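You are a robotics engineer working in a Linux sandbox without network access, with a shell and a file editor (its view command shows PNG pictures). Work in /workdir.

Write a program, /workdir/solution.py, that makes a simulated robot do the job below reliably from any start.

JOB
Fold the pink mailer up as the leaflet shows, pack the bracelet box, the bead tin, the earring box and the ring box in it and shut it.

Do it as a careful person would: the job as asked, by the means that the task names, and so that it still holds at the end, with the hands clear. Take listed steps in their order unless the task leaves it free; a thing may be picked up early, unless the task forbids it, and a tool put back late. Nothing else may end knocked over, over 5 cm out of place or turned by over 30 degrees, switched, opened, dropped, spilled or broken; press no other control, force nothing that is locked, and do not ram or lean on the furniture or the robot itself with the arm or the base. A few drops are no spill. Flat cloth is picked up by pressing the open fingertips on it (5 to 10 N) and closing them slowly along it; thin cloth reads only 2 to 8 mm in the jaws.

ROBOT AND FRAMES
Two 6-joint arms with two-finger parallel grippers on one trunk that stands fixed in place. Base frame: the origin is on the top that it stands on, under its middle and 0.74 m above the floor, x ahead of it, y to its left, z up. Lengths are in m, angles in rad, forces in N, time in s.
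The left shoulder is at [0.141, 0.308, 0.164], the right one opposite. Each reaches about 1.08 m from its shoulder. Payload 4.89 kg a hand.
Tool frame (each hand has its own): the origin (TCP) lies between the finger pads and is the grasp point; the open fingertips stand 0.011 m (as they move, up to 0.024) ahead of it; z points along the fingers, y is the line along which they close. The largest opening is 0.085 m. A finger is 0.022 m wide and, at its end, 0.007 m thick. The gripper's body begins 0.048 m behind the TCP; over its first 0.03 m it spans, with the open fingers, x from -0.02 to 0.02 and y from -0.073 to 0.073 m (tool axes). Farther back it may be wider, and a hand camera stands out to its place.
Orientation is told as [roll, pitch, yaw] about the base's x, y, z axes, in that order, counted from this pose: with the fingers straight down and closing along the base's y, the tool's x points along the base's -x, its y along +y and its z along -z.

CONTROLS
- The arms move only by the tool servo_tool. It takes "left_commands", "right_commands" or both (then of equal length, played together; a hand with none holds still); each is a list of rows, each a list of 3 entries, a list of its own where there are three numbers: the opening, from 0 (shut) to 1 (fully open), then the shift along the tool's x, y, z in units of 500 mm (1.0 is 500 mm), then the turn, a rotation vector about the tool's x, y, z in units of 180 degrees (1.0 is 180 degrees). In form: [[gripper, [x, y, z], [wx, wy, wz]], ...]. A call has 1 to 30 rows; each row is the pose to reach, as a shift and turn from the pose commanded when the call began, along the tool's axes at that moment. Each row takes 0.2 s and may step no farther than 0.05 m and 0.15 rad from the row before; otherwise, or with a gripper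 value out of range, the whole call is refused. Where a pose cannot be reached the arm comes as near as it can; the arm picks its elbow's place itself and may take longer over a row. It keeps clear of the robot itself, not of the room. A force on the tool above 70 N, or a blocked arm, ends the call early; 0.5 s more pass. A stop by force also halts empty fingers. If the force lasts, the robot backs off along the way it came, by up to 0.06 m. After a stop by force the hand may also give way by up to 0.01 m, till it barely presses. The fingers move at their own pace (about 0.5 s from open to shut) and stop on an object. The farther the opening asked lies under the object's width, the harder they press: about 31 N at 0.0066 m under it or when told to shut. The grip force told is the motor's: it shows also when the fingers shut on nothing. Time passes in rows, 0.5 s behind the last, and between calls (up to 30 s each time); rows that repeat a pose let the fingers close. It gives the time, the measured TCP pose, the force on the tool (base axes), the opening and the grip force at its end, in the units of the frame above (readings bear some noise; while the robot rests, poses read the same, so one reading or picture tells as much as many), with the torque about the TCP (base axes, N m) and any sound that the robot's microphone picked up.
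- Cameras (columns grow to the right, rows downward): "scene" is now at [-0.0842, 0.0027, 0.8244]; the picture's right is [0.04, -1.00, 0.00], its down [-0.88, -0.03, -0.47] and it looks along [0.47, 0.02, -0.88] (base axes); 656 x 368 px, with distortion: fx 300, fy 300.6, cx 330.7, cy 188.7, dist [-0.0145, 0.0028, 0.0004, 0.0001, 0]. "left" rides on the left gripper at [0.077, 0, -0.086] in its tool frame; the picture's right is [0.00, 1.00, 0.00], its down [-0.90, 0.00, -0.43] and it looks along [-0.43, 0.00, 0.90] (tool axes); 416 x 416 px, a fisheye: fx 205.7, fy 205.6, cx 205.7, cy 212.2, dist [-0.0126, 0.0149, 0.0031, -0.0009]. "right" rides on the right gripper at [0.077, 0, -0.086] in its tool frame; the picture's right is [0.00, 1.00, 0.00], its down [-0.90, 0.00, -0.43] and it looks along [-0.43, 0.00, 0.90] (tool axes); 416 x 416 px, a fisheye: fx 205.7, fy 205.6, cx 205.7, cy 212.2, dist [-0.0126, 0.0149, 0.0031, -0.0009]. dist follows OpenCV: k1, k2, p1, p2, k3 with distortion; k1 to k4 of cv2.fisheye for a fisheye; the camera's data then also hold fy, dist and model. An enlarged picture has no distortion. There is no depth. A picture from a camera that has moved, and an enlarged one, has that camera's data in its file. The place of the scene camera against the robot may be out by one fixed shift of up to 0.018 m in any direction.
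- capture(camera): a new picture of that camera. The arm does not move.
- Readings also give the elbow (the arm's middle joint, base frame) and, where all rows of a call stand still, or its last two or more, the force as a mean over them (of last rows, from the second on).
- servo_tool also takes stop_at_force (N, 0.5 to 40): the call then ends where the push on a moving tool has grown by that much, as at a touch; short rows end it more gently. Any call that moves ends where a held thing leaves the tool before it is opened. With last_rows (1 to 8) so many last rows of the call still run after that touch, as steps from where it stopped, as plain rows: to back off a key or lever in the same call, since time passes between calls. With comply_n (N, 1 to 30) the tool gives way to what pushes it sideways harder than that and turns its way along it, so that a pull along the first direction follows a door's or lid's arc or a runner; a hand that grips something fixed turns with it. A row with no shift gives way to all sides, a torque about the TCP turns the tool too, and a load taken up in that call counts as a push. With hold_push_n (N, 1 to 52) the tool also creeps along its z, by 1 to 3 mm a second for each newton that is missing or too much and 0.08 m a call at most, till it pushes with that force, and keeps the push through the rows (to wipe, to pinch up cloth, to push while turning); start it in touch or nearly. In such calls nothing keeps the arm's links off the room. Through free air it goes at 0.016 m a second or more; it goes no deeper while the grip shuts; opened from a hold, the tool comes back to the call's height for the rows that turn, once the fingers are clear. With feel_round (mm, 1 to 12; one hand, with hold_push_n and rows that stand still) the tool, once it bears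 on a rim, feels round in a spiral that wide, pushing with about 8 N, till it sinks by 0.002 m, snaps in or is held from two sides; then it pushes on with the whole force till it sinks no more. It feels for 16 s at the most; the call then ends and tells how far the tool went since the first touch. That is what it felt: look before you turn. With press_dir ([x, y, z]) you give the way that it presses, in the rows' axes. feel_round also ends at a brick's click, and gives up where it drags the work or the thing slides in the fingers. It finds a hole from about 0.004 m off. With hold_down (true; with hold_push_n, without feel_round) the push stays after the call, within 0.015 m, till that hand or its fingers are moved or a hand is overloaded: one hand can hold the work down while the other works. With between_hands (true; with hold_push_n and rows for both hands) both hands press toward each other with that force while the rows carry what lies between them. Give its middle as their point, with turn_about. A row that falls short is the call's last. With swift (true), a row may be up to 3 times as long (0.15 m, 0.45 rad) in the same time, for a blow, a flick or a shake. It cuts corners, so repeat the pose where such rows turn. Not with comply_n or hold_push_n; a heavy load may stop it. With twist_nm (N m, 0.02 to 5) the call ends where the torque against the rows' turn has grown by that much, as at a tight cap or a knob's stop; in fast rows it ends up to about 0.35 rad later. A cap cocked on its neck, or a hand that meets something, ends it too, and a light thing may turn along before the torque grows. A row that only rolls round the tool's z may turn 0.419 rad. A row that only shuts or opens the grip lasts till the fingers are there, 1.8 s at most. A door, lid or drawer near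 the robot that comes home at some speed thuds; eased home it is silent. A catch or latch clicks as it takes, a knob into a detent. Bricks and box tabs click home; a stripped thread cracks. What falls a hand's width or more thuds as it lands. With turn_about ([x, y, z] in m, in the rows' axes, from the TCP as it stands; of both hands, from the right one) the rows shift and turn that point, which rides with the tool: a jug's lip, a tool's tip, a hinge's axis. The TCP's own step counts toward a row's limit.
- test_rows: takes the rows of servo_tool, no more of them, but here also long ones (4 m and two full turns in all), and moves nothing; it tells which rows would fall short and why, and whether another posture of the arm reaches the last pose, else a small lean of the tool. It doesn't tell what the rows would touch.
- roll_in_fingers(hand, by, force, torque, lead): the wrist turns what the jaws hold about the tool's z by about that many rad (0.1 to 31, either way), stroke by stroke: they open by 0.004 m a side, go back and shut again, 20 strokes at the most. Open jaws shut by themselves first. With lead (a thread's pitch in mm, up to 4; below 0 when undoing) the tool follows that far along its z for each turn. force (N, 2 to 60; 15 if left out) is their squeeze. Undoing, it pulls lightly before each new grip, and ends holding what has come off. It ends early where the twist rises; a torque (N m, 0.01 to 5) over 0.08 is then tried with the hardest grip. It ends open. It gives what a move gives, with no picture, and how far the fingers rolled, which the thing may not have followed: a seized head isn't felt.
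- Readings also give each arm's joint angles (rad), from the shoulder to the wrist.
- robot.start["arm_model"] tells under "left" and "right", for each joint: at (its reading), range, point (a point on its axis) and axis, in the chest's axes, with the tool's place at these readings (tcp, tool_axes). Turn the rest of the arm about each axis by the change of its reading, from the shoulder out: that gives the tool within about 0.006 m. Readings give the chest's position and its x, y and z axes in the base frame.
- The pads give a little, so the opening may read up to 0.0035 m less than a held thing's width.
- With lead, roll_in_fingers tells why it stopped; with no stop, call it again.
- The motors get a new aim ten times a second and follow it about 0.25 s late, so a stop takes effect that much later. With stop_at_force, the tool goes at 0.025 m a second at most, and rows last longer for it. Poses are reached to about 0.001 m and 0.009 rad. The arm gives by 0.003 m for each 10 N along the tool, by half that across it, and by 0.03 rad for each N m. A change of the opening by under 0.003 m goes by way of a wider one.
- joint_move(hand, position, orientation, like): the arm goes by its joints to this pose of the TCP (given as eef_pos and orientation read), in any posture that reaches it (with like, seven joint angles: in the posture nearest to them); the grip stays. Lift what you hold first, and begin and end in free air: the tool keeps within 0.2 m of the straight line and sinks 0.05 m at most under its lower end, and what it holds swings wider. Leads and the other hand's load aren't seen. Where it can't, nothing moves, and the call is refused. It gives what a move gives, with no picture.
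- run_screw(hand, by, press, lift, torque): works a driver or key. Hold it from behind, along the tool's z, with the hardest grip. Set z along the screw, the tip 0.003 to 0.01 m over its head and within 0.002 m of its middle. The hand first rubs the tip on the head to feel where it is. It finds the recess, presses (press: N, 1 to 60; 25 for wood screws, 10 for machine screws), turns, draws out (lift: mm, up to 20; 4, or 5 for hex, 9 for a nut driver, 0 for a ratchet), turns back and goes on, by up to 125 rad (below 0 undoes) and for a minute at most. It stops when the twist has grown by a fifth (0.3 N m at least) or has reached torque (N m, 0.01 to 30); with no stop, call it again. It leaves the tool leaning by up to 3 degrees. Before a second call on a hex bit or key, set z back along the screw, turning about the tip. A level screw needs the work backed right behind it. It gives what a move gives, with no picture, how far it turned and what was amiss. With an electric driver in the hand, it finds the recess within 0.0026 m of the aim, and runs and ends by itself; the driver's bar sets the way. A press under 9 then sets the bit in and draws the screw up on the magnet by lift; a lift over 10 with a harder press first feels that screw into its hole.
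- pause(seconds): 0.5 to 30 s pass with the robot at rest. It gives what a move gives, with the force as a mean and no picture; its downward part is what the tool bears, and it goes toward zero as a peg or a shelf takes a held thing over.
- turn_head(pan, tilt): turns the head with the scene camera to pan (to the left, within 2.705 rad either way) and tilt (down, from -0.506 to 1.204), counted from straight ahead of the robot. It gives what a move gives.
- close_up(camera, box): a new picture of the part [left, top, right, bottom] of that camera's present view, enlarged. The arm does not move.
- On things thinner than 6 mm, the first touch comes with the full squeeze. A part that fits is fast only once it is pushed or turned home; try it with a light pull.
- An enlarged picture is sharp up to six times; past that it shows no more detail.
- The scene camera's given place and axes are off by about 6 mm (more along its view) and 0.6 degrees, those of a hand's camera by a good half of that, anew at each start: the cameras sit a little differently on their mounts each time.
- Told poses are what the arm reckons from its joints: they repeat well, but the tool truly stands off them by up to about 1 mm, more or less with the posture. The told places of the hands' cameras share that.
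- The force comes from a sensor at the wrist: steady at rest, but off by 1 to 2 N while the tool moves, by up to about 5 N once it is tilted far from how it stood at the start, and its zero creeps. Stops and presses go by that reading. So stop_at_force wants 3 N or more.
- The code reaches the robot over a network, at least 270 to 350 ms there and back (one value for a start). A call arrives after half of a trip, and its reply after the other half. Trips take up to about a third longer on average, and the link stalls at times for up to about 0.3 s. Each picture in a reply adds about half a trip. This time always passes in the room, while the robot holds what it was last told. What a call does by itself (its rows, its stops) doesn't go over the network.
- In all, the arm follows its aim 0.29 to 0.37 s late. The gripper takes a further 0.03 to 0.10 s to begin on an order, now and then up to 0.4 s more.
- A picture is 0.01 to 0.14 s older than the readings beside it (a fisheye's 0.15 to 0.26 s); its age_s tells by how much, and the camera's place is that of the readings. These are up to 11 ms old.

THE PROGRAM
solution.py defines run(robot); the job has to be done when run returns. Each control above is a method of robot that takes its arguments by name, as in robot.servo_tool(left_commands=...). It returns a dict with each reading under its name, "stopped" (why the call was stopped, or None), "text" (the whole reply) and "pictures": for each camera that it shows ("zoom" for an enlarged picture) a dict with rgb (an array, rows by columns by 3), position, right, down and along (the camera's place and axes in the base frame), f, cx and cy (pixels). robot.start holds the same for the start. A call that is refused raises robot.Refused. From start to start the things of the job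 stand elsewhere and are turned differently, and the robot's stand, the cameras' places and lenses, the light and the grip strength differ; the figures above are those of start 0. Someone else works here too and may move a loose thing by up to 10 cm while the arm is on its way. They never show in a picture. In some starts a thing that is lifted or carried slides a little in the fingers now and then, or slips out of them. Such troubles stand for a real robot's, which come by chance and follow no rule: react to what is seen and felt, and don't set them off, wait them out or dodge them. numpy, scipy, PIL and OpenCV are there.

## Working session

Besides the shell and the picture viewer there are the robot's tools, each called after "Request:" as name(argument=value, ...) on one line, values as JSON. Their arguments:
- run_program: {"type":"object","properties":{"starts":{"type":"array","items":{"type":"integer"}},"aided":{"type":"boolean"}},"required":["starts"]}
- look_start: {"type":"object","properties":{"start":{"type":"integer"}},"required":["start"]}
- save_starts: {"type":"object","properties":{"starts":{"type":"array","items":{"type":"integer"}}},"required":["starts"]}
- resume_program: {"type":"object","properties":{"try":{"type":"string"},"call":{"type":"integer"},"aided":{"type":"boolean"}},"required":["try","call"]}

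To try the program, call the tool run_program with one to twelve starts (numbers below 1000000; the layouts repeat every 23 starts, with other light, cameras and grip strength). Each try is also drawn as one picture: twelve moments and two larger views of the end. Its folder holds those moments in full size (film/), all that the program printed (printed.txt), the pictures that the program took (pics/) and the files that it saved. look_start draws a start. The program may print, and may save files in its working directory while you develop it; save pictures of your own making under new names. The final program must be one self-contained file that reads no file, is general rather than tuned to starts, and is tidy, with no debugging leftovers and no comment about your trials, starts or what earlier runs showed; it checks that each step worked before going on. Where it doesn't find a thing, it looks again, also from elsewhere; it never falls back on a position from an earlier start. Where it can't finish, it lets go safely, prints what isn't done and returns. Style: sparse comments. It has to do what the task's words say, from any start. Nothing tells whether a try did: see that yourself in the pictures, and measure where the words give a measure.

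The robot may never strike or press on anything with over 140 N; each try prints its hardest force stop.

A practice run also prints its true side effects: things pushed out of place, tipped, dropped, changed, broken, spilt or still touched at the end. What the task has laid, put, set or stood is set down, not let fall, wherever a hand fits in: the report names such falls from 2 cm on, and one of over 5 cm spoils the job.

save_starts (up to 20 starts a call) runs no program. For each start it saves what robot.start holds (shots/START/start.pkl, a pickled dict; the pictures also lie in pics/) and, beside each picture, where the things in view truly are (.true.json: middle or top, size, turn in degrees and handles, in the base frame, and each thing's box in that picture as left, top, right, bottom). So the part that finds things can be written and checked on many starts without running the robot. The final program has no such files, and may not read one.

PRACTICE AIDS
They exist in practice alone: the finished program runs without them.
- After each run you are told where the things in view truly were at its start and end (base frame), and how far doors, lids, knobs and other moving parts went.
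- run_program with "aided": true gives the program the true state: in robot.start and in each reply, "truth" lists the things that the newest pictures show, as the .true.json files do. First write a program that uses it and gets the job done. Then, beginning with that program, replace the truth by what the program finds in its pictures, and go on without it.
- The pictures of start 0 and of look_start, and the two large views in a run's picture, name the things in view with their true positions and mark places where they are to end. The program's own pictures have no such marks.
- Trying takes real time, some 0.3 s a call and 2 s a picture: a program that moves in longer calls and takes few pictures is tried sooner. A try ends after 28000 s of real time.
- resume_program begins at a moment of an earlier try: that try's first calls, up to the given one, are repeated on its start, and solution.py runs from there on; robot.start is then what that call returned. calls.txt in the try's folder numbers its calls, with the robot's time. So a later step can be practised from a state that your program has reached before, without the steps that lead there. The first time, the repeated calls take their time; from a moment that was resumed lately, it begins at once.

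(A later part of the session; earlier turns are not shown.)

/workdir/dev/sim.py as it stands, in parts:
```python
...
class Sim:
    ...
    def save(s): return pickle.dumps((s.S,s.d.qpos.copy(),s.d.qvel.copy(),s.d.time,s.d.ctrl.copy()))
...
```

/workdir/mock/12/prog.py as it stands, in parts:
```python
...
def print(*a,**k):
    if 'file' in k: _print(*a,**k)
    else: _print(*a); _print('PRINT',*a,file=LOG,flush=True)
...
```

```bash
cd /workdir; ls runs/047_start167/film runs/047_start167/pics | head -70 | tr '\n' ' '; grep -n "CARRY\|SHOVE" runs/047_start167/log.txt runs/047_start169/log.txt runs/047_start174/log.txt runs/047_start182/log.txt | cut -c1-170; grep -n "TRUTH moved order" runs/047_start1{74,82}/log.txt; cat src/e_plan.py
```

```text
runs/047_start167/film: 00_0s.png 01_46s.png 02_74s.png 03_110s.png 04_184s.png 05_269s.png 06_336s.png 07_468s.png 08_645s.png 09_855s.png 10_950s.png 11_1106s.png  runs/047_start167/pics: 000_left.json 000_left.png 000_right.json 000_right.png 000_scene.json 000_scene.png 006_scene.json 006_scene.png 007_zoom.json 007_zoom.png 010_left.json 010_left.png 012_left.json 012_left.png 016_right.json 016_right.png 021_right.json 021_right.png 027_zoom.json 027_zoom.png 031_left.json 031_left.png 039_zoom.json 039_zoom.png 040_left.json 040_left.png 050_left.json 050_left.png 051_right.json 051_right.png 076_zoom.json 076_zoom.png 077_left.json 077_left.png 078_right.json 078_right.png 082_right.json 082_right.png 089_zoom.json 089_zoom.png 090_right.json 090_right.png 093_right.json 093_right.png 100_zoom.json 100_zoom.png 101_right.json 101_right.png 107_left.json 107_left.png 108_right.json 108_right.png 133_zoom.json 133_zoom.png 134_left.json runs/047_start167/log.txt:22:SHOVE 21 t55/200/7 left [ 97.5 135.7 272.4] -> [ 95.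  195.7 272.4]
runs/047_start167/log.txt:55:CARRY 60 t139/445/22 right 2 3 [ 95.9 191.  272.7] -> [135.9 191.  272.7] gaps post/pedestal [10.4  5.5]
runs/047_start167/log.txt:66:CARRY 70 t170/518/33 right 2 4 [135.1 191.1 272.7] -> [ 95.1 171.1 242.7] gaps post/pedestal [ 6.8 -4.4]
runs/047_start167/log.txt:101:CARRY 109 t259/740/40 right 2 6 [ 95.  171.  242.8] -> [195.  151.  292.8] gaps post/pedestal [6.2 7.8]
runs/047_start167/log.txt:140:CARRY 159 t383/1144/50 right 4 20 [192.8 149.8 292.2] -> [232.8 149.8 112.2] gaps post/pedestal [69.8  9.7]
runs/047_start167/log.txt:201:CARRY 229 t535/1819/61 right 9 6 [230.8 150.4 110.7] -> [270.8  50.4  80.7] gaps post/pedestal [123.2 122.7]
runs/047_start167/log.txt:234:CARRY 265 t600/2104/69 right 9 4 [268.7  50.2  80.3] -> [288.7 110.2  90.3] gaps post/pedestal [118.7 117. ]
runs/047_start167/log.txt:267:CARRY 300 t677/2410/81 right 8 17 [288.1 110.1  90.8] -> [248.1  10.1 -69.2] gaps post/pedestal [ 55.3 116. ]
runs/047_start167/log.txt:310:CARRY 348 t787/2760/91 right 8 2 [232.6  -0.1 -66.5] -> [232.6 -20.1 -76.5] gaps post/pedestal [100.8 228.8]
runs/047_start167/log.txt:427:CARRY 460 t1020/3356/106 right 6 2 [217.9 -16.7 -80.2] -> [217.9 -36.7 -90.2] gaps post/pedestal [102.6 213.2]
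runs/047_start169/log.txt:42:CARRY 45 t106/419/26 right 9 11 [ 235.5 -123.3   89.6] -> [255.5 -43.3 189.6] gaps post/pedestal [ 45.6 172.1]
runs/047_start169/log.txt:113:CARRY 130 t324/953/41 right 4 13 [256.6 -45.5 188.5] -> [ 256.6 -145.5  308.5] gaps post/pedestal [57.2 46.2]
runs/047_start169/log.txt:173:CARRY 208 t505/1665/55 right 9 3 [ 257.6 -148.1  308.7] -> [ 277.6 -188.1  288.7] gaps post/pedestal [144.1 107.7]
runs/047_start169/log.txt:387:CARRY 414 t940/3135/79 right 9 3 [ 254.4 -202.8  292.1] -> [ 254.4 -162.8  272.1] gaps post/pedestal [153.9  94. ]
runs/047_start174/log.txt:22:SHOVE 22 t62/197/8 right [ 44.2 156.3 264.2] -> [ 47.5 189.1 264.2]
runs/047_start174/log.txt:80:CARRY 91 t214/625/17 right 2 9 [ 43.  187.4 262.9] -> [203.  147.4 282.9] gaps post/pedestal [5.  4.3]
runs/047_start174/log.txt:120:CARRY 142 t348/976/26 right 4 17 [203.3 146.  282.5] -> [189.3 166.  122.5] gaps post/pedestal [78.5 13.8]
runs/047_start174/log.txt:180:CARRY 212 t501/1659/38 right 9 6 [190.2 167.5 121.7] -> [290.2  67.5  81.7] gaps post/pedestal [116.   91.2]
runs/047_start174/log.txt:213:CARRY 248 t568/1949/46 right 6 16 [290.6  67.5  81.7] -> [210.6 167.5 231.7] gaps post/pedestal [52.4 26.9]
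runs/047_start174/log.txt:241:CARRY 279 t649/2265/58 right 4 3 [210.2 167.6 231.9] -> [256.2 173.6 254.4] gaps post/pedestal [ 45.4 105.3]
runs/047_start174/log.txt:407:CARRY 433 t978/3284/80 right 8 3 [233.4 181.8 253.5] -> [193.4 161.8 273.5] gaps post/pedestal [103.6  72.5]
runs/047_start182/log.txt:22:SHOVE 20 t52/209/7 left [ 73.6 159.  278.6] -> [ 66.8 203.5 278.6]
runs/047_start182/log.txt:52:CARRY 57 t133/458/20 right 7 3 [ 65.2 201.5 278.7] -> [ 25.2 201.5 278.7] gaps post/pedestal [3.6 9. ]
runs/047_start182/log.txt:76:CARRY 89 t216/662/36 right 4 6 [ 36.5 205.5 277. ] -> [ 84.5 119.5 304.5] gaps post/pedestal [ 1.3 25.4]
runs/047_start182/log.txt:113:CARRY 131 t325/910/44 left 7 6 [ 85.  117.3 303.4] -> [185.   77.3 293.4] gaps post/pedestal [29.9 61.7]
runs/047_start182/log.txt:151:CARRY 178 t440/1345/53 right 9 5 [186.3  75.7 292.5] -> [200.3   3.7 252.5] gaps post/pedestal [ 70.3 127.5]
runs/047_start182/log.txt:173:CARRY 204 t507/1630/60 right 4 5 [200.1   5.  251.8] -> [160.1 -55.  231.8] gaps post/pedestal [ 23.2 165.3]
runs/047_start182/log.txt:223:CARRY 265 t635/2150/71 right 4 9 [160.1 -54.1 231.7] -> [180.1 105.9 281.7] gaps post/pedestal [32.  87.3]
runs/047_start182/log.txt:259:CARRY 303 t713/2440/77 right 4 5 [181.6 104.3 281.3] -> [181.6  64.3 241.3] gaps post/pedestal [17.1 74.2]
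runs/047_start182/log.txt:287:CARRY 332 t777/2652/91 right 4 6 [184.9  65.1 241.3] -> [244.9 165.1 251.3] gaps post/pedestal [ 19.7 109.5]
runs/047_start182/log.txt:446:CARRY 483 t1108/3519/113 right 2 4 [232.1 175.8 247. ] -> [172.1 155.8 267. ] gaps post/pedestal [76.9 69.1]
runs/047_start174/log.txt:391:    TRUTH moved order tray [ 208. -276.    6.] -> [ 217. -276.    6.] -92.0 0
runs/047_start182/log.txt:369:    TRUTH moved order tray [ 271. -301.    6.] -> [ 281. -300.    6.] 86.0 0


# Where the mailer has to lie for a piece of work, and how it gets there.

FIXED_BALLS = np.vstack([POST_BALLS[:18], *PEDESTAL.values(), grid((25, 60, 95), (408, -408), (12, 44))])
FIXED_RADII = np.concatenate([POST_RADII[:3] + 9, POST_RADII[3:18] + 3, PEDESTAL_RADII, PEDESTAL_RADII, 12 * [80]])
PARKS = {hand: [Pose((radius, 0, 360), tool(160)).placed((*ARM_BASE[:2], turn)).mirrored(1, s) for turn, radius in (
    (0, 330), (0, 480), (25, 500), (-35, 330), (-25, 480), (-70, 280), (-110, 280), (-138, 300), (-138, 400),
    (60, 330), (135, 330), (160, 360))]
    for hand, s in zip(HANDS, (-1, 1))}
ASIDE, REGRIP, LIFTED = 5, 400, 115
BERTHS = RADII + np.where(np.arange(len(RADII)) < LINKS, 10, 3)


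def spread(points, places):
    return (rz(places[:, 2])[:, None] @ points[..., None])[..., 0] + (places * (1, 1, 0))[:, None]


def rim(shapes):
    points = np.vstack([dense(outline, 30) for shape in shapes for outline in outlines(shape).values()])
    outward = np.argsort(-np.hypot(points[:, 0], points[:, 1]))
    return points[outward[np.unique(np.round(points[outward] / 22 + (0, 0, 0.35)), axis=0, return_index=True)[1]]]


def thinned(poses):
    kept = poses[:1]
    for pose in poses[1:-1]:
        if max(np.linalg.norm(pose.tip - kept[-1].tip), np.abs(pose.R - kept[-1].R).max() * 350) > 30:
            kept.append(pose)
    return kept + poses[1:][-1:]


def past_shoulders(points):
    """For each row of points, the room that they leave to the shoulders as these turn."""
    out = np.hypot(points[..., 0] - ARM_BASE[0], np.abs(points[..., 1]) + ARM_BASE[1])
    return np.hypot(np.maximum(out - 158, 0), points[..., 2] - ARM_BASE[2]).min(-1) - 72


class Planner:
    def __init__(self, clutter, table, things):
        """clutter: points on what stands on the table. table: its sides, as rows of (nx, ny, offset) with n inward."""
        self.clutter, self.table, self.things = clutter, table, things
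        self.handicap = collections.Counter()
        self.update()

    def update(self):
        self.points = np.vstack([self.clutter] + [thing.points() for thing in self.things if thing.at is not None])
        self.cloud = Cloud(self.points)

    def inside_table(self, points):
        return (points[..., :2] @ self.table[:, :2].T - self.table[:, 2]).min((-1, -2))

    def card_room(self, shapes, places, sliding=False, play=0):
        points = rim(shapes)
        points = points[sliding | (points[:, 2] > 8) | (np.abs(points[:, :2]).max(1) < 60)]
        berth = 8 + sin(play) * np.hypot(points[:, 0], points[:, 1])
        room = self.inside_table(spread(np.array(rectangle(-70, 70, -56, 56)) @ np.eye(3)[:2], places))
        raised = points[:, 2] > 8
        for part in np.array_split(np.arange(len(places)), len(places) // 400 + 1):
            part = part[room[part] > -20]
            P = spread(points, places[part])
            room[part] = np.minimum(room[part], self.cloud.room(P, berth))
            if raised.any():
                gap = gaps(P[:, raised], np.zeros(raised.sum()), FIXED_BALLS, FIXED_RADII)
                room[part] = np.minimum(room[part], np.maximum(3 * gap, gap - 6))
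        return room

    def arm_room(self, hand, poses, places, card):
        """For each place, the arm's least room at these poses, its joint angles and its balls."""
        R = rz(places[:, 2])[:, None] @ np.array([p.R for p in poses])
        q = inverse(hand, spread(np.array([p.tcp for p in poses]), places).reshape(-1, 3), R.reshape(-1, 3, 3))
        B = balls(hand, q, np.tile([p.opening for p in poses], len(places)))
        room = np.fmin(own_room(hand, q, B), self.cloud.room(B[:, INBOARD:], BERTHS[INBOARD:]))
        q, B = q.reshape(len(places), -1, 6), B.reshape(len(places), len(poses), -1, 3)
        room = room.reshape(len(places), -1).min(1)
        ok = room > -20
        local = (B[ok, :, :LINKS] - (places[ok] * (1, 1, 0))[:, None, None]) @ rz(places[ok, 2])[:, None]
        room[ok] = np.minimum(room[ok], card.room(local, RADII[:LINKS]).min(1) - 6)
        return room, q, B

    def rate_packing(self, thing, shape, places):
        """For each place, the best room for fetching and putting, and the (hand, pick, pitch) that gives it."""
        card = Cloud(rim([shape]))
        others = Cloud(np.vstack([t.points() for t in self.things if t is not thing and t.at is not None]
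                                   + [self.clutter[self.clutter[:, 2] > thing.at[3] + thing.grip - 2]]))
        limit = np.minimum(self.card_room([shape], places), 25)
        best, choice = np.full(len(places), -20.), [None] * len(places)
        for hand, pitch in ((hand, pitch) for pitch in (8, 0, 20, 32) for hand in HANDS):
            put = thing.put(pitch)
            room = np.minimum(limit, self.arm_room(hand, [put, put.at(LIFTED)], places, card)[0]) - self.handicap[thing.name, hand, pitch]
            for pick in thing.picks(pitch):
                q = joints(hand, [pick, pick.at(LIFTED)])
                B = balls(hand, q, pick.opening)
                fetch = min(own_room(hand, q, B).min(), others.room(B[0, OUTBOARD:], RADII[OUTBOARD:]) + 12,
                            self.cloud.room(B[:, INBOARD:LINKS], BERTHS[INBOARD:LINKS]).min())
                i = np.flatnonzero(np.minimum(room, fetch) > best + 2)
                local = (B - (places[i] * (1, 1, 0))[:, None, None]) @ rz(places[i, 2])[:, None]
                both = np.minimum(np.minimum(room[i], fetch), card.room(local).min(1) - 8)
                for k in np.flatnonzero(both > best[i] + 2):
                    best[i[k]], choice[i[k]] = both[k], (hand, pick, pitch)
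        return best, choice

    def rate(self, task, shape, places, hands=HANDS):
        """For each place, the best room for the task and the (hand, way, hold) that gives it."""
        if isinstance(task, Packing):
            return self.rate_packing(task.thing, shape, places)
        shapes = [shape] + [{**shape, **s} for s in task.shapes]
        card = functools.cache(lambda *during: Cloud(rim(shapes[slice(*during)])))
        limit = np.minimum(self.card_room(shapes, places), 25)
        best, choice = np.full(len(places), -20.), [None] * len(places)
        for hand in hands:
            todo = np.flatnonzero(limit > best)
            if not len(todo):
                break
            holding = [self.arm_room(OTHER[hand], hold.poses, places[todo], card(0, None)) for hold in task.holds]
            cap = np.minimum(limit[todo], np.max([h[0] for h in holding], 0))
            for w, way in enumerate(task.ways):
                room, B = cap.copy(), []
                if way.strokes[1].kind == 'edge':
                    room = np.minimum(room, self.inside_table(spread(way.poses[0].tip[None], places[todo])) + 30)
                i = np.flatnonzero(room > best[todo] + 2)
                roll = np.zeros((len(i), 0))
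                ends = [Stroke(0, [way.poses[k]], None, way.strokes[k].during) for k in (0, -1)]
                for stroke in ends + sorted(way.strokes, key=lambda s: len(s.poses)):
                    if len(i):
                        found = self.arm_room(hand, thinned(stroke.poses), places[todo[i]], card(*stroke.during))
                        room[i] = np.minimum(room[i], found[0])
                        roll = np.column_stack([roll, found[1][..., 5]])
                        keep = (room[i] > best[todo[i]] + 2) & (np.ptp(roll, axis=1) < 200)
                        i, roll, B = i[keep], roll[keep], [b[keep] for b in B + [found[2]]]
                for h, (hold, (held, _, H)) in enumerate(zip(task.holds, holding)) if len(i) else ():
                    both = np.minimum(room[i], held[i])
                    for n, part in enumerate(B):
                        k = np.flatnonzero(both > best[todo[i]] + 2)
                        both[k] = np.minimum(both[k], room_between(part[k], H[i[k], :2 if n < 2 else 1]).min(1))
                    both -= self.handicap[task.name, hand, 'way', w] + self.handicap[task.name, hand, 'hold', h]
                    for k in np.flatnonzero(both > best[todo[i]] + 2):
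                        best[todo[i[k]]], choice[todo[i[k]]] = both[k], (hand, way, hold)
        return best, choice

    def tried(self, task, choice):
        """A second try at the task is to be made in another way, if one has about as much room."""
        if isinstance(task, Packing):
            self.handicap[task.name, choice[0], choice[2]] += 8
        else:
            self.handicap[task.name, choice[0], 'way', task.ways.index(choice[1])] += 5
            self.handicap[task.name, choice[0], 'hold', task.holds.index(choice[2])] += 5

    def carries(self, shape, place):
        """Places that the mailer can be slid to: the places, their costs, and a function that gives the legs of the way."""
        size = np.array([29, 29, 45])
        index = grid(*map(np.arange, size))
        places = place + (index - size // 2) * (20, 20, 10)
        home = len(places) // 2
        room = np.full(len(places), -999.)
        near = (np.hypot(*(places - place)[:, :2].T) < 285) & (np.hypot(places[:, 0], places[:, 1]) > 100) & (places[:, 0] > -20)
        room[near] = self.card_room([shape], places[near], True, 1.7)
        room[home] = max(room[home], -20)
        free = np.flatnonzero(room >= np.minimum(3, room[home] - 4 + 3 * np.abs(index - size // 2).max(1)))
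        places, room, start, n = places[free], room[free], np.searchsorted(free, home), len(free)
        a, b = cKDTree(index[free]).query_pairs(1.01, np.inf, output_type='ndarray').T
        length = np.linalg.norm((places[a] - places[b]) * (1, 1, 2), axis=1)
        holders, card, edges = [(hand, grip) for hand in HANDS for grip in GRIPS], Cloud(rim([shape])), []
        for k, (hand, grip) in enumerate(holders, 1):
            pose = grip.pose.opened(34)
            arm, q, _ = self.arm_room(hand, [pose], places, card)
            tight = np.minimum(arm, np.maximum(room, 0) + 3)
            ok = (np.minimum(arm[a], arm[b]) >= 1) & (np.abs(q[a, 0, 5] - q[b, 0, 5]) < 90)
            weight = length * (1 + 2 * np.clip(1 - np.minimum(tight[a], tight[b]) / 20, 0, 1))
            edges.append((weight[ok], a[ok] + k * n, b[ok] + k * n))
            ends = np.flatnonzero(arm >= 1)
            ends = ends[self.arm_room(hand, [pose.back(70)], places[ends], card)[0] >= 1]
            edges.append((np.full(len(ends), REGRIP / 2), ends, ends + k * n))
        weight, a, b = map(np.concatenate, zip(*edges))
        cost, before = sparse.csgraph.dijkstra(sparse.coo_matrix((weight, (a, b)), 2 * [n * (len(holders) + 1)]), False, start, True)

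        def legs(i):
            nodes = [i]
            while nodes[0] != start:
                nodes.insert(0, before[nodes[0]])
            return [(*holders[k - 1], places[np.array(list(run)) % n]) for k, run in itertools.groupby(nodes, lambda j: j // n) if k]

        cost[start] = np.inf
        return places, cost[:n], legs

    def new_place(self, steps, shape, place):
        """The legs of a carry to a near place that suits the first task and as many of the next ones as it can.
        None if no place is better than the present one."""
        first = steps[0][0]
        places, cost, legs = self.carries(shape, place)
        order = np.argsort(cost)[:np.isfinite(cost).sum()]
        good, room = order[:0], np.full(len(places), 25.)
        for part in np.array_split(order, len(order) // 400 + 1):
            room[part] = self.rate(first, shape, places[part])[0]
            good = np.append(good, part[room[part] > -18])
            if (room[good] > 8).sum() > 150 or (room[good] > 6).any() and cost[part[-1]] > cost[order[0]] + 600:
                break
        if not len(good):
            return None
        good = good[room[good] > min(room[good].max() - 6, -4)]
        count, left, later = np.zeros(len(places)), good, dict(shape)
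        for step in steps:
            suits = np.array([self.rate(task, later, places[left])[0] > 5 for task in step])
            count[left] += suits.sum(0)
            left = left[suits.all(0)]
            if not len(left):
                break
            for task in step:
                later.update(task.after)
        shoulders = np.clip(past_shoulders(spread(rim([shape, {**shape, **first.after}]), places[good])), -15, 0)
        best = good[np.argmax(25 * np.minimum(room[good], 14) + 90 * count[good] - 0.5 * cost[good] + 10 * shoulders)]
        *way, (hand, grip, path) = legs(best)
        if room[best] < 12:
            near = places[best] + grid(*3 * [(0, -1, 1, -2, 2)]) * (6, 6, 2.5)
            holding = self.arm_room(hand, [grip.pose.opened(34)], near, Cloud(rim([shape])))[0]
            sliding = np.minimum(holding, self.card_room([shape], near, True))
            rooms = np.where(sliding >= min(1, sliding[0]), np.minimum(self.rate(first, shape, near)[0], 14), -99)
            path[-1], room[best] = near[np.argmax(rooms)], rooms.max()
        return way + [(hand, grip, path)] if room[best] > self.rate(first, shape, place[None])[0][0] + 2 or room[best] > 2 else None

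    def shove(self, task, shape, place):
        """The most room that a sideways push of the flat mailer gives the task, and the (hand, way, goal) of it if one is needed."""
        steps = np.arange(-81, 82, 3)
        places = np.array([(*to_base((-by, 0, 0), place)[:2], place[2]) for by in steps])
        lying, home = self.card_room([{}], places, True), len(steps) // 2
        room = np.minimum(self.rate(task, shape, places)[0], np.where(lying > min(0, lying[home] - 3), 25, -20))
        card = Cloud(rim([{}]))
        for i in np.argsort(0.02 * np.abs(steps) - np.minimum(room, 12)):
            if room[i] < room[home] + 4:
                break
            ways = [shove_way(camera, lean, abs(steps[i])).mirrored(np.sign(steps[i])) for camera in (90, -90) for lean in (20, 35)]
            rooms = {(hand, way): self.arm_room(hand, way.poses, place[None], card)[0][0] for hand in HANDS for way in ways}
            if max(rooms.values()) > -5:
                return room[i], (*max(rooms, key=rooms.get), places[i])
        return room[home], None
```

```bash
cd /workdir; dev/py - <<'E'
from PIL import Image
import glob
fs=sorted(glob.glob('runs/047_start167/film/*.png'))
ims=[Image.open(f) for f in fs]; print(ims[1].size)
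sel=[1,3,4,5,6,7]
W,H=ims[1].size
out=Image.new('RGB',(3*W//2*1,2*H//2*1))
out=Image.new('RGB',(1260,720))
for k,i in enumerate(sel):
    out.paste(ims[i].crop((int(W*.2),0,int(W*.65),int(H*.68))).resize((420,360)),(k%3*420,k//3*360))
out.save('/tmp/a.png')
E
sed -n 20,26p runs/047_start167/log.txt | cut -c1-160; sed -n 53,108p runs/047_start167/log.txt | grep -v "LOCATE\|CONFIRM" | cut -c1-150
```

```text
(640, 400)
  spot scene 21 ring box [ 134.5 -239.4   79.8    5.9] error [-0.5  1.6 -0.2 -0.1]
CHOOSE 21 t55/199/7 front wall room -20 None
SHOVE 21 t55/200/7 left [ 97.5 135.7 272.4] -> [ 95.  195.7 272.4]
  23 t66/213/7 travel [-0 1 1 1]  | l[115.2  91.1  74.5] F[0.3 0.8 0.4] w0
CONFIRM 24 t66/225/8 place [ 97.4 135.7 272.4] error [-0.3  0.6  0.6] views [('l', 8), ('l', 10), ('r', 13), ('r', 17), ('l', 24)] met [1357. 1603. 1381. 1363. 
  25 t68/229/8 follow [-0 1 1 1]  | l[114.6  67.1   8.8] F[0.4 1.1 0.1] w0
  26 t69/231/8 feel_table [-0 1 1 1]  | l[114.8  67.5   4.9] F[-1.1 -0.8  8. ] w0
CHOOSE 60 t139/414/10 front wall room -10 ('left', 6, 2, 'Press')
CARRY 60 t139/445/22 right 2 3 [ 95.9 191.  272.7] -> [135.9 191.  272.7] gaps post/pedestal [10.4  5.5]
  61 t157/460/22 travel [-1 0 1 0] lfe=-11 | l[  -8.1 -268.9  360.2] F[-0.4 -0.1  0.1] w51
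  62 t161/466/22 travel [-1 0 1 0]  | r[-38.8 -56.2  97.8] F[ 0.4 -0.7 -0.1] w34
  64 t163/476/22 take_wall [-1 0 1 0]  | r[-29.5 -57.2  27.7] F[ 0.1 -1.1  0.3] w34
  65 t166/479/22 grip [0 0 1 0] f=90 | r[-29.8 -56.4  28.5] F[ 0.3 -1.   0.3] w2
  66 t167/484/22 carry [2 40 1 0]  | r[-27.8 -16.   28.4] F[ 0.1 -2.1  0. ] w2
  67 t169/488/22 let_go [-0 0 1 0] f=88 | r[-29.9 -56.   28.9] F[-0.2 -1.3 -0.4] w30
  68 t170/489/22 let_go [-0 0 1 0]  | r[-38.5 -56.7  98.5] F[ 0.2 -1.  -0.3] w30
CHOOSE 70 t170/505/22 back wall room -20 None
CARRY 70 t170/518/33 right 2 4 [135.1 191.1 272.7] -> [ 95.1 171.1 242.7] gaps post/pedestal [ 6.8 -4.4]
  71 t184/528/33 travel [0 1 1 0]  | r[-38.4 -55.9  98.4] F[ 0.3 -0.9 -0.2] w34
  73 t186/543/33 take_wall [0 1 1 0]  | r[-29.8 -56.9  28.5] F[ 0.5 -0.5  0.5] w34
  74 t188/547/33 grip [0 -0 1 0] f=90 | r[-30.5 -56.6  28.7] F[ 0.8 -0.5 -0.4] w2
  75 t191/555/33 carry [19 -41 1 -30]  | r[-35.8 -74.3  28.6] F[ 1.5 -1.3  1.2] w2
  76 t192/557/33 let_go [1 0 1 0] f=88 | r[-30.2 -56.2  28.2] F[ 0.9 -1.3  0.5] w30
  77 t194/559/33 let_go [1 0 1 0]  | r[-38.8 -55.9  98.3] F[ 1.  -0.2  0.1] w30
CHOOSE 79 t194/578/34 back wall room 13 ('right', 4, 8, 'Press')
  80 t200/585/34 travel [0 0 1 0]  | r[143.8 545.4 360.7] F[ 0.  -0.1  0.2] w30
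  81 t203/589/34 travel [0 0 1 0]  | l[ 54.5 -33.4  95.1] F[-0.1 -0.5  0.6] w0
  83 t210/601/34 travel [0 0 1 0]  | r[ 23.2 284.7  59.6] F[ 0.  -0.1 -0.1] w51
  86 t213/622/35 hold_down [1 0 1 0]  | l[ 36.1 -14.9  10.7] F[-0.3 -0.5  0.8] w0
  87 t214/624/35 hold_down [1 0 1 0]  | l[ 34.7 -13.6   4.1] F[ 0.1 -2.   4.4] w0
  89 t218/631/35 follow [1 0 1 0]  | r[ 24.1 282.4   4.7] F[-0.1 -0.5  0.2] w51
  90 t219/634/35 feel_table [1 0 1 0]  | r[ 23.8 282.5   1.6] F[ 1.9 -0.6  7.6] w52
  91 t221/639/35 feel_edge [1 0 1 0]  | r[ 23.9 300.4   4.6] F[-0.4 -0.3 -0.2] w51
  92 t222/641/35 feel_edge [1 0 1 0]  | r[ 23.7 300.4   0.4] F[-0.2 -0.3 -0.1] w51
  93 t224/644/35 feel_edge [1 0 1 0]  | r[ 24.4 299.4   0.4] F[-0.4 -0.2 -0.1] w51
  94 t225/645/35 feel_edge [1 0 1 0]  | r[ 23.8 298.3   0.5] F[0.1 0.4 0.1] w51
  95 t226/647/35 feel_edge [1 0 1 0]  | r[ 23.8 298.4   0.5] F[0.2 0.8 0.1] w51
  96 t227/649/35 feel_edge [1 0 1 0]  | r[ 23.7 297.5   0.5] F[ 1.2  2.5 -0.3] w51
  97 t231/657/35 follow [1 1 1 0] t=4 l=7 b=6 | r[ 25.2 287.3  35.7] F[-0.1 -0.9  0.8] w51
  98 t234/663/35 follow [1 1 1 0] l=13 b=36 | r[ 25.7 219.2 148.7] F[ 0.1 -0.2  0.8] w51
  99 t236/669/35 follow [1 1 1 0] b=64 | r[ 25.4 131.4 197.4] F[-0.6 -0.4  1.7] w51
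  100 t238/673/35 follow [1 1 1 0] l=10 b=86 | r[ 25.9  55.1 200.5] F[-0.2 -0.3  0.9] w51
  101 t241/679/35 follow [1 1 1 0] l=-7 b=105 | r[25.4 54.7 40.4] F[0.2 0.9 3.7] w51
  102 t242/681/35 follow [1 1 1 0] l=-25 b=120 | r[25.4 42.9 35.9] F[-0.8  4.   3.5] w51
  103 t245/686/35 follow [1 1 1 0] t=-1 l=-63 rbe=-11 b=144 lbe=-11 | r[25.2 22.8 26.8] F[0.1 7.6 5.7] w52
  105 t257/709/35 follow [1 1 1 0] l=-32 rbe=-0 b=77 lbe=-14 | r[ 25.1 191.1  55.1] F[ 0.  -1.1  1.7] w51
  106 t259/711/35 let_go [1 0 1 0]  | l[ 53.3 -33.1  88.3] F[-0.7 -0.6  0.3] w0
CHOOSE 109 t259/734/36 right back ear room -20 None
CARRY 109 t259/740/40 right 2 6 [ 95.  171.  242.8] -> [195.  151.  292.8] gaps post/pedestal [6.2 7.8]
  110 t269/748/40 travel [1 0 1 0] lbe=-0 | l[ 108.2 -245.8  360.3] F[-0.2  0.1  0.1] w0
  111 t274/756/40 travel [1 0 1 0]  | r[-38.2 -56.9  97.7] F[ 0.6 -0.   0. ] w34
  113 t277/768/40 take_wall [1 0 1 0]  | r[-28.9 -57.9  28.4] F[ 0.9 -1.   0.1] w34
  114 t279/772/40 grip [0 -1 1 0] f=90 | r[-29.6 -57.   28.7] F[ 1.  -0.9  0.2] w2
  115 t283/780/40 carry [-28 97 1 50] b=75 | r[-4.4 38.8 28.8] F[ 0.6 -0.9  0.1] w2
  116 t284/782/40 let_go [-0 -1 1 0] f=88 | r[-30.4 -56.4  28.2] F[-0.6 -0.6  0.3] w30
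```

View /tmp/a.png

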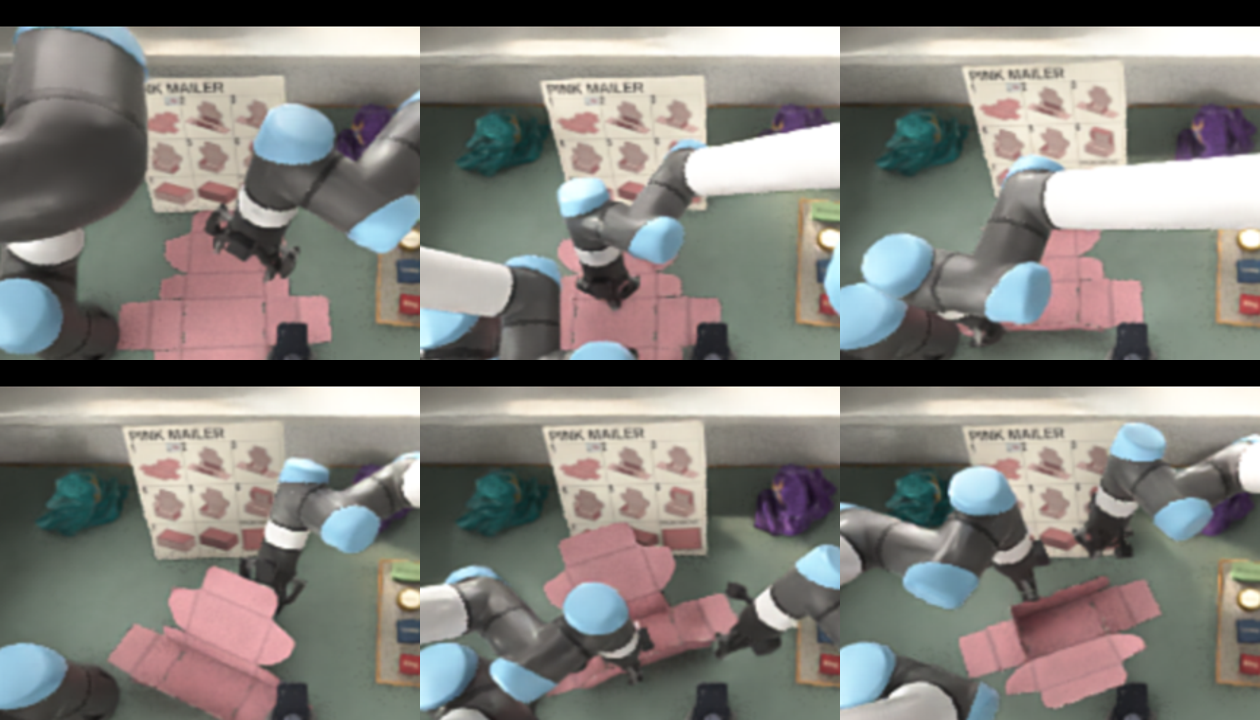

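```bash
cd /workdir; sed -n 27,54p runs/047_start167/log.txt | grep -v "feel_edge" | cut -c1-260; grep -n "def open_steps" -A32 src/d_steps.py; grep -n "def front_task" -A22 src/d_steps.py; grep -n "Planner(" src/*.py dev/*.py | cut -c1-160
```

```text
  27 t71/234/8 follow [-0 1 1 1]  | l[147.9  67.    9.2] F[0.  0.3 0.1] w0
  28 t74/240/8 follow [-59 1 1 -0]  | l[81.8 67.3  4. ] F[1.1 0.4 0.1] w0
  29 t75/246/8 follow [-59 1 1 -0]  | l[86.  91.4 74.5] F[ 0.6  0.4 -0.1] w0
LOCATE 31 t75/267/8 place [ 95.8 194.4 271.7] error [-0.6  0.3  0.3] views [('s', 30), ('l', 31)] met [953. 715.] missed [0. 4.] doubt [0.2 0.3 0.1] | wrong  | true 
CHOOSE 31 t75/268/8 front wall room -1 ('left', 4, 0, 'Press')
  32 t82/274/8 travel [-1 0 1 0]  | l[  -0.7 -268.7  360.1] F[0.1 0.2 0.3] w0
  35 t93/292/9 travel [-1 0 1 0]  | r[-0.2 70.5 92.1] F[-0.2 -1.4  1.6] w0
  36 t98/297/9 travel [-1 0 1 0]  | l[  50.1 -115.7   59.6] F[-0.1  0.1  0.1] w51
CONFIRM 38 t98/310/9 place [ 95.6 194.1 271.8] error [-0.9  0.4  0.2] views [('s', 30), ('l', 31), ('l', 37), ('r', 38)] met [953. 716. 340. 928.] missed [0. 3. 0. 0.] doubt [0.1 0.2 0.1] | wrong  | true 
  39 t101/312/9 hold_down [-1 0 1 0]  | r[ 0.  37.4 11.4] F[ 0.8 -1.2  1.8] w0
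  40 t102/314/9 hold_down [-1 0 1 0]  | r[-0.8 35.   5.6] F[ 2.3 -0.2  5.9] w0
  42 t105/322/9 follow [-1 0 1 0]  | l[  50.4 -115.6    5.9] F[-0.2 -0.1  0.8] w51
  43 t107/325/9 feel_table [-1 0 1 0]  | l[  50.4 -115.7    1.5] F[-1.2 -0.7  7.2] w51
  52 t121/356/9 follow [-1 -1 1 0] f=49 | l[  48.9 -104.9   35.2] F[-1.6 -2.  -0.8] w51
  53 t122/359/9 follow [-1 -1 1 0]  | l[  49.2 -104.    36.4] F[-1.3 -1.6 -1. ] w51
  54 t126/369/9 follow [-1 -1 1 0] f=147 rfe=-17 lfe=-27 | l[ 50.  -25.5  22.5] F[-2.8 -6.2  4.6] w51
  56 t137/388/9 follow [-2 -1 1 0] f=144 rfe=-18 lfe=-25 | l[ 49.5 -81.2  95.5] F[-1.  -0.4  0. ] w51
  57 t139/391/9 let_go [2 0 1 1] f=88 rfe=-11 | r[ 0.8 66.9 83.7] F[ 0.  -2.3  0.5] w0
LOCATE 60 t139/413/9 place [ 95.9 191.  272.7] error [-1.   0.1  0.3] views [('s', 58), ('l', 59), ('r', 60)] met [727. 542. 723.] missed [28.  0.  3.] doubt [0.2 0.3 0.1] | wrong f=-8 | true f=88 rfe=-11
CHOOSE 60 t139/414/10 front wall room -10 ('left', 6, 2, 'Press')
362:def open_steps(shape, things):
363-    """What is still to do, in the leaflet's order. The order within a step is free."""
364-    right, left, closing = side_tasks(shape, 1), side_tasks(shape, -1), closing_tasks(lid_angle(shape), things)
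365-    steps = [[front_task(shape)], [back_task(shape)], right[:2] + left[:2], [left[2], right[2]], [left[3], right[3]], closing[:2]]
366-    steps = [[task for task in step if not task.done(shape)] for step in steps + [[task] for task in closing[2:]]]
367-    return [step for step in steps if step]
307:def front_task(shape, over=FRONT_OVER):
308-    """A crease springs back to about 0.64 of the angle that it was held at. This one can be made good till the back wall stands."""
309-    holds = [Press(x, 34, *a) for x in (0, 45, -45)
310-             for a in ((90, 22, 90), (90, 6, 90), (30, 25, 60), (150, 25, 120), (-90, 26, 90), (90, 25, 30), (90, 25, 150))]
311-    ways = [front_way(x, lean, camera, shape.get('front', 0) > 30, over).mirrored(s)
312-            for x, lean in ((0, 25), (50, 25), (-50, 25), (50, 15), (-50, 15)) for camera in (0, 180) for s in (1, -1)]
313-    shapes = [{'front': min(a, over)} for a in (12, 28, 45, 68, 90, 115, 140)]
314-    return Task('front wall', ways, holds, shapes, {'front': 0.64 * (over - 10)}, 0.93 if shape.get('back', 0) < 14 else 0.65)
315-
316-
317-def back_task(shape):
318-    holds = [Press(x, y, -90, lean, toward) for x in (0, 35, -35)
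319-             for y, lean, toward in ((-11, 20, -90), (-8, 24, -60), (-8, 24, -120), (-14, 17, -45), (-14, 17, -135))]
320-    ways = [back_way(x, *a, shape.get('back', 0) > 14).mirrored(s)
321-            for x in (0, 25, -25, 45, -45) for a in ((0, 34, 145), (180, 44, 147)) for s in (1, -1)]
322-    shapes = [{'back': a} for a in (12, 28, 45, 62, 82, 104)] + [{'back': a, 'lid': 100 - a} for a in (126, 150)]
323-    return Task('back wall', ways, holds, shapes + [{'back': 88, 'lid': -32}], {'back': 80, 'lid': -32})
324-
325-
326-def side_tasks(shape, s):
327-    side = 'right ' if s > 0 else 'left '
328-    aside = [Pinch(-45 * s, camera, -22 * s) for camera in (0, 180)] + [Pinch(-30 * s, camera, 0) for camera in (0, 180)]
329-    aside += [Press(-25, -3, 180, 15, 180, s), Press(-15, 0, -135, 20, -150, s)]
src/g_eyes.py:121:        self.planner = Planner(np.vstack(clutter), self.table, self.things)
dev/st.py:7:    r.planner=Planner(st['clutter'].astype(float),st['table'],r.things)
dev/world.py:14:    return place,Planner(np.vstack(P),np.array([[1,0,-70],[-1,0,-680]] if A else [[1,0,-370],[-1,0,-380]],float),things)
dev/x.py:36:            s.planner=Planner(st['clutter'].astype(float),s.table,s.things); s.note(robot.start)
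dev/x.py:107:        if bad: s.planner=Planner(np.vstack([to_base(TRAY_POINTS,s.tray),to_base(BOARD,s.leaflet),find_heaps(s.scene,s.table)]),s.table,s.things)
dev/x_ctx9.py:21:        return Planner(v[1].astype(float),v[2],things)
```

```bash
cd /workdir; grep -n "def to_local" -A4 src/a_geometry.py; cat dev/world.py; cat dev/sub.py; cat dev/mockbot.py | head -70
```

```text
135:def to_local(points, place):
136-    return (np.asarray(points, float) - (place[0], place[1], 0)) @ rz(place[2])
137-
138-
139-def line(a, b, spacing):
def true_thing(T,t):
    m=T[t.name]; return np.array([m['centre'][0]*1e3,m['centre'][1]*1e3,m['yaw']+90,m['foot_top_z'][0]*1e3])
def world(T):
    m=T['pink mailer']; place=np.array([m['centre'][0]*1e3,m['centre'][1]*1e3,m['yaw']]); A=T['ring box']['centre'][1]<0
    a,b=[np.array(T[n]['centre'])*1e3 for n in ('bracelet box','ring box')]; c=(a+b)/2; tray=(c[0],c[1],atan2(*(b-a)[1::-1]))
    G=lambda *r:np.stack(np.meshgrid(*r),-1).reshape(-1,len(r))
    P=[to_base(G(np.linspace(-160,160,33),np.linspace(-65,65,14),[0,10]),tray)]
    if 'mailer leaflet' in T: l=T['mailer leaflet']; lp=(l['centre'][0]*1e3,l['centre'][1]*1e3,l['yaw'])
    else: lp=(-175,-124,91)
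    U=G(np.linspace(-150,150,31),np.linspace(0,1,30)); P.append(to_base(np.c_[U[:,0],-96+U[:,1]*150,265*U[:,1]],lp))
    if A: P.append(G(np.linspace(490,680,12),np.linspace(-315,-100,12),[30,100]))
    things=goods()
    for t in things: t.at=true_thing(T,t)
    return place,Planner(np.vstack(P),np.array([[1,0,-70],[-1,0,-680]] if A else [[1,0,-370],[-1,0,-380]],float),things)
def sub(f,a,b,n=1):
    s=open(f).read(); assert s.count(a)>=1,(f,a); assert n==0 or s.count(a)==n,(f,a,s.count(a)); open(f,'w').write(s.replace(a,b))
A,B,C,D,E,F,G,H=['/workdir/src/'+n+'.py' for n in ('a_geometry','b_mailer','c_motion','d_steps','e_plan','f_vision','g_eyes','h_job')]
import json
from PIL import Image
REST={'front wall':{'front':87},'back wall':{'back':81,'lid':-30}}
class MockRobot:
    class Refused(Exception): pass
    def __init__(s,layout):
        s.rng=np.random.default_rng(layout); st=pickle.load(open('/workdir/shots/%d/start.pkl'%(layout%23),'rb')); T={}
        for c in ('scene','left','right'):
            for t in json.load(open('/workdir/shots/%d/pics/000_%s.true.json'%(layout%23,c)))['things']: T[t['name']]=t
        s.place,s.world=world(T); s.A=T['ring box']['centre'][1]<0; s.shape={}; s.things=s.world.things; s.inbox={}
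        a,b=[np.array(T[n]['centre'])*1e3 for n in ('bracelet box','ring box')]; c=(a+b)/2; s.tray=np.array((c[0],c[1],atan2(*(b-a)[1::-1])+90))
        l=T.get('mailer leaflet'); s.leaflet=np.array((l['centre'][0]*1e3,l['centre'][1]*1e3,l['yaw']) if l else (-175,-124,91.))
        s.cams={c:{k:v for k,v in st['pictures'][c].items() if k!='rgb'} for c in st['pictures']}
        s.mounts={c:s.rng.normal(size=6)*np.array(3*[d]+3*[.5])*0.6 for c,d in (('scene',10),('left',4),('right',4))}
        class R: start=st
        a=Arms(R); s.at={h:[a.pose(h).tcp,a.pose(h).R,a.pose(h).opening] for h in HANDS}; s.held={h:0 for h in HANDS}
        s.clock=0; s.n=0; s.pictures=0; s.start=s.reply()
    def truth(s):
        def e(n,p,z=0): return dict(name=n,centre=[p[0]/1e3,p[1]/1e3,z/1e3],yaw=p[2],foot_top_z=[z/1e3,0])
        out=[e('pink mailer',s.place),e('order tray',s.tray),e('mailer leaflet',s.leaflet)]+[e(t.name,t.at[:3]-(0,0,90),t.at[3]) for t in s.things if t.at is not None]
        return out+[dict(name='pink mailer '+n,now=s.shape.get(k,0)) for n,k in NAMES.items()]
    def reply(s,text=''):
        r=dict(clock=s.clock,stopped=None,text=text,truth=s.truth())
        for h,(tcp,R,w) in s.at.items():
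            r.update({h+'_eef_pos':tcp/1e3,h+'_orientation':Rotation.from_matrix(R@DOWN).as_euler('xyz'),h+'_grip_width':max(w,s.held[h])/1e3,h+'_wrist_force':[0,0,0],h+'_grasp_force':30*(w<s.held[h])})
        return r
    def servo_tool(s,left_commands=None,right_commands=None,**k):
        s.n+=1
        for h,rows in zip(HANDS,(left_commands,right_commands)):
            if not rows: continue
            assert 1<=len(rows)<=30; tcp,R,_=s.at[h]; n=len(rows)
            for w,shift,turn in rows:
                new=[tcp+R@np.array(shift)*500,R@cv2.Rodrigues(np.array(turn,float)*np.pi)[0],w*85]
                if np.linalg.norm(new[0]-s.at[h][0])>50 or np.linalg.norm(rotvec(s.at[h][1].T@new[1]))>0.15 or not 0<=w<=1: raise s.Refused('step too long')
                s.at[h]=new
            if w*85>s.held[h]+2: s.held[h]=0
        s.clock+=0.2*n+1; return s.reply()
    def pause(s,seconds): s.n+=1; s.clock+=seconds; return s.reply()
    def turn_head(s,pan,tilt):
        s.n+=1; c=s.cams['scene']; R=ry(np.degrees(tilt)); c.update(along=R@X,right=-Y,down=-R@Z); return s.reply()
    def draw(s,camera,p):
        v=View.__new__(View); v.camera,v.picture=Camera(camera,0),p; v.camera.mount=s.mounts[camera]; v.origin=1000*np.array(p['position']); v.axes=np.array([p[a] for a in('right','down','along')])
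        W,H=p['size']; im=np.full((2*H,2*W,3),(150,110,70),np.uint8); items=[]
        def poly(P,col,d=None):
            P=P[(P-v.origin)@v.axes[2]>-20]
            if len(P)>2: items.append((np.linalg.norm(P.mean(0)-v.origin) if d is None else d,'p',np.int32(16*(2*v.project(P)+.5)),col))
        x0,x1,y0,y1=(-70,750,-540,830) if s.A else (-440,380,-830,540)
        poly(dense(level(rectangle(x0,x1,y0,y1),0),10),(150,170,161),1e5)
        for f in TRAY: poly(to_base(f,s.tray),(190,150,100),9e4)
        poly(to_base(dense(level(rectangle(-57,57,-152,152),8)),s.tray),(235,232,225),8e4)
        for f in LEAFLET[::-1]: poly(to_base(f,s.leaflet),(228,228,224),7e4)
        for u in(-100,0,100):
            for w in(.25,.6): poly(to_base(dense(np.array(rectangle(u-25,u+25,w-.07,w+.07))@[[1,0,0],[0,152,265]]-(0,98,0)),s.leaflet),(225,150,165),6e4)
        for f in mailer_model(np.array([*s.place,*[s.shape.get(n,0) for n in CREASES]])): poly(f,(225,160,172))
        for t,col in zip(s.things,((110,150,90),(200,165,60),(40,75,130),(170,40,45))):
            at=t.at if t.at is not None else np.array([*to_base(t.spot,s.place)[:2],s.place[2],t.spot[2]]) if t.packed else None
            if at is not None:
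                for f in rigid(prism(t.outline,t.size[2]))(at): poly(f,col)
        for h,(tcp,R,w) in s.at.items():
            B=balls(h,inverse(h,tcp[None],R[None]),w)[0]
            for i,(b,r) in enumerate(zip(B,RADII)):
                d=np.linalg.norm(b-v.origin)
                if (b-v.origin)@v.axes[2]>0.3*d and d>2*r: items.append((d,'c',(np.int32(2*v.project(b)),int(1.8*p['f']*r/d)),(30,30,32) if i>=GRIPPER else (170,172,175)))
        for d,k,geo,col in sorted(items,key=lambda i:-i[0]):
            if k=='p': cv2.fillPoly(im,[geo],col,shift=4)
            else: cv2.circle(im,geo[0],geo[1],col,-1)
        im=np.uint8(np.clip(cv2.resize(im,(W,H),interpolation=cv2.INTER_AREA)+s.rng.normal(size=(H,W,3))*2,0,255))
        s.n+=1; s.pictures+=1; s.clock+=0.6; Image.fromarray(im).save('pics/%03d_%s.png'%(s.n,'zoom' if p.get('zoom') else camera)); return dict(p,rgb=im)
    def capture(s,camera):
        p=dict(s.cams[camera],size=(656,368) if camera=='scene' else (416,416))
```

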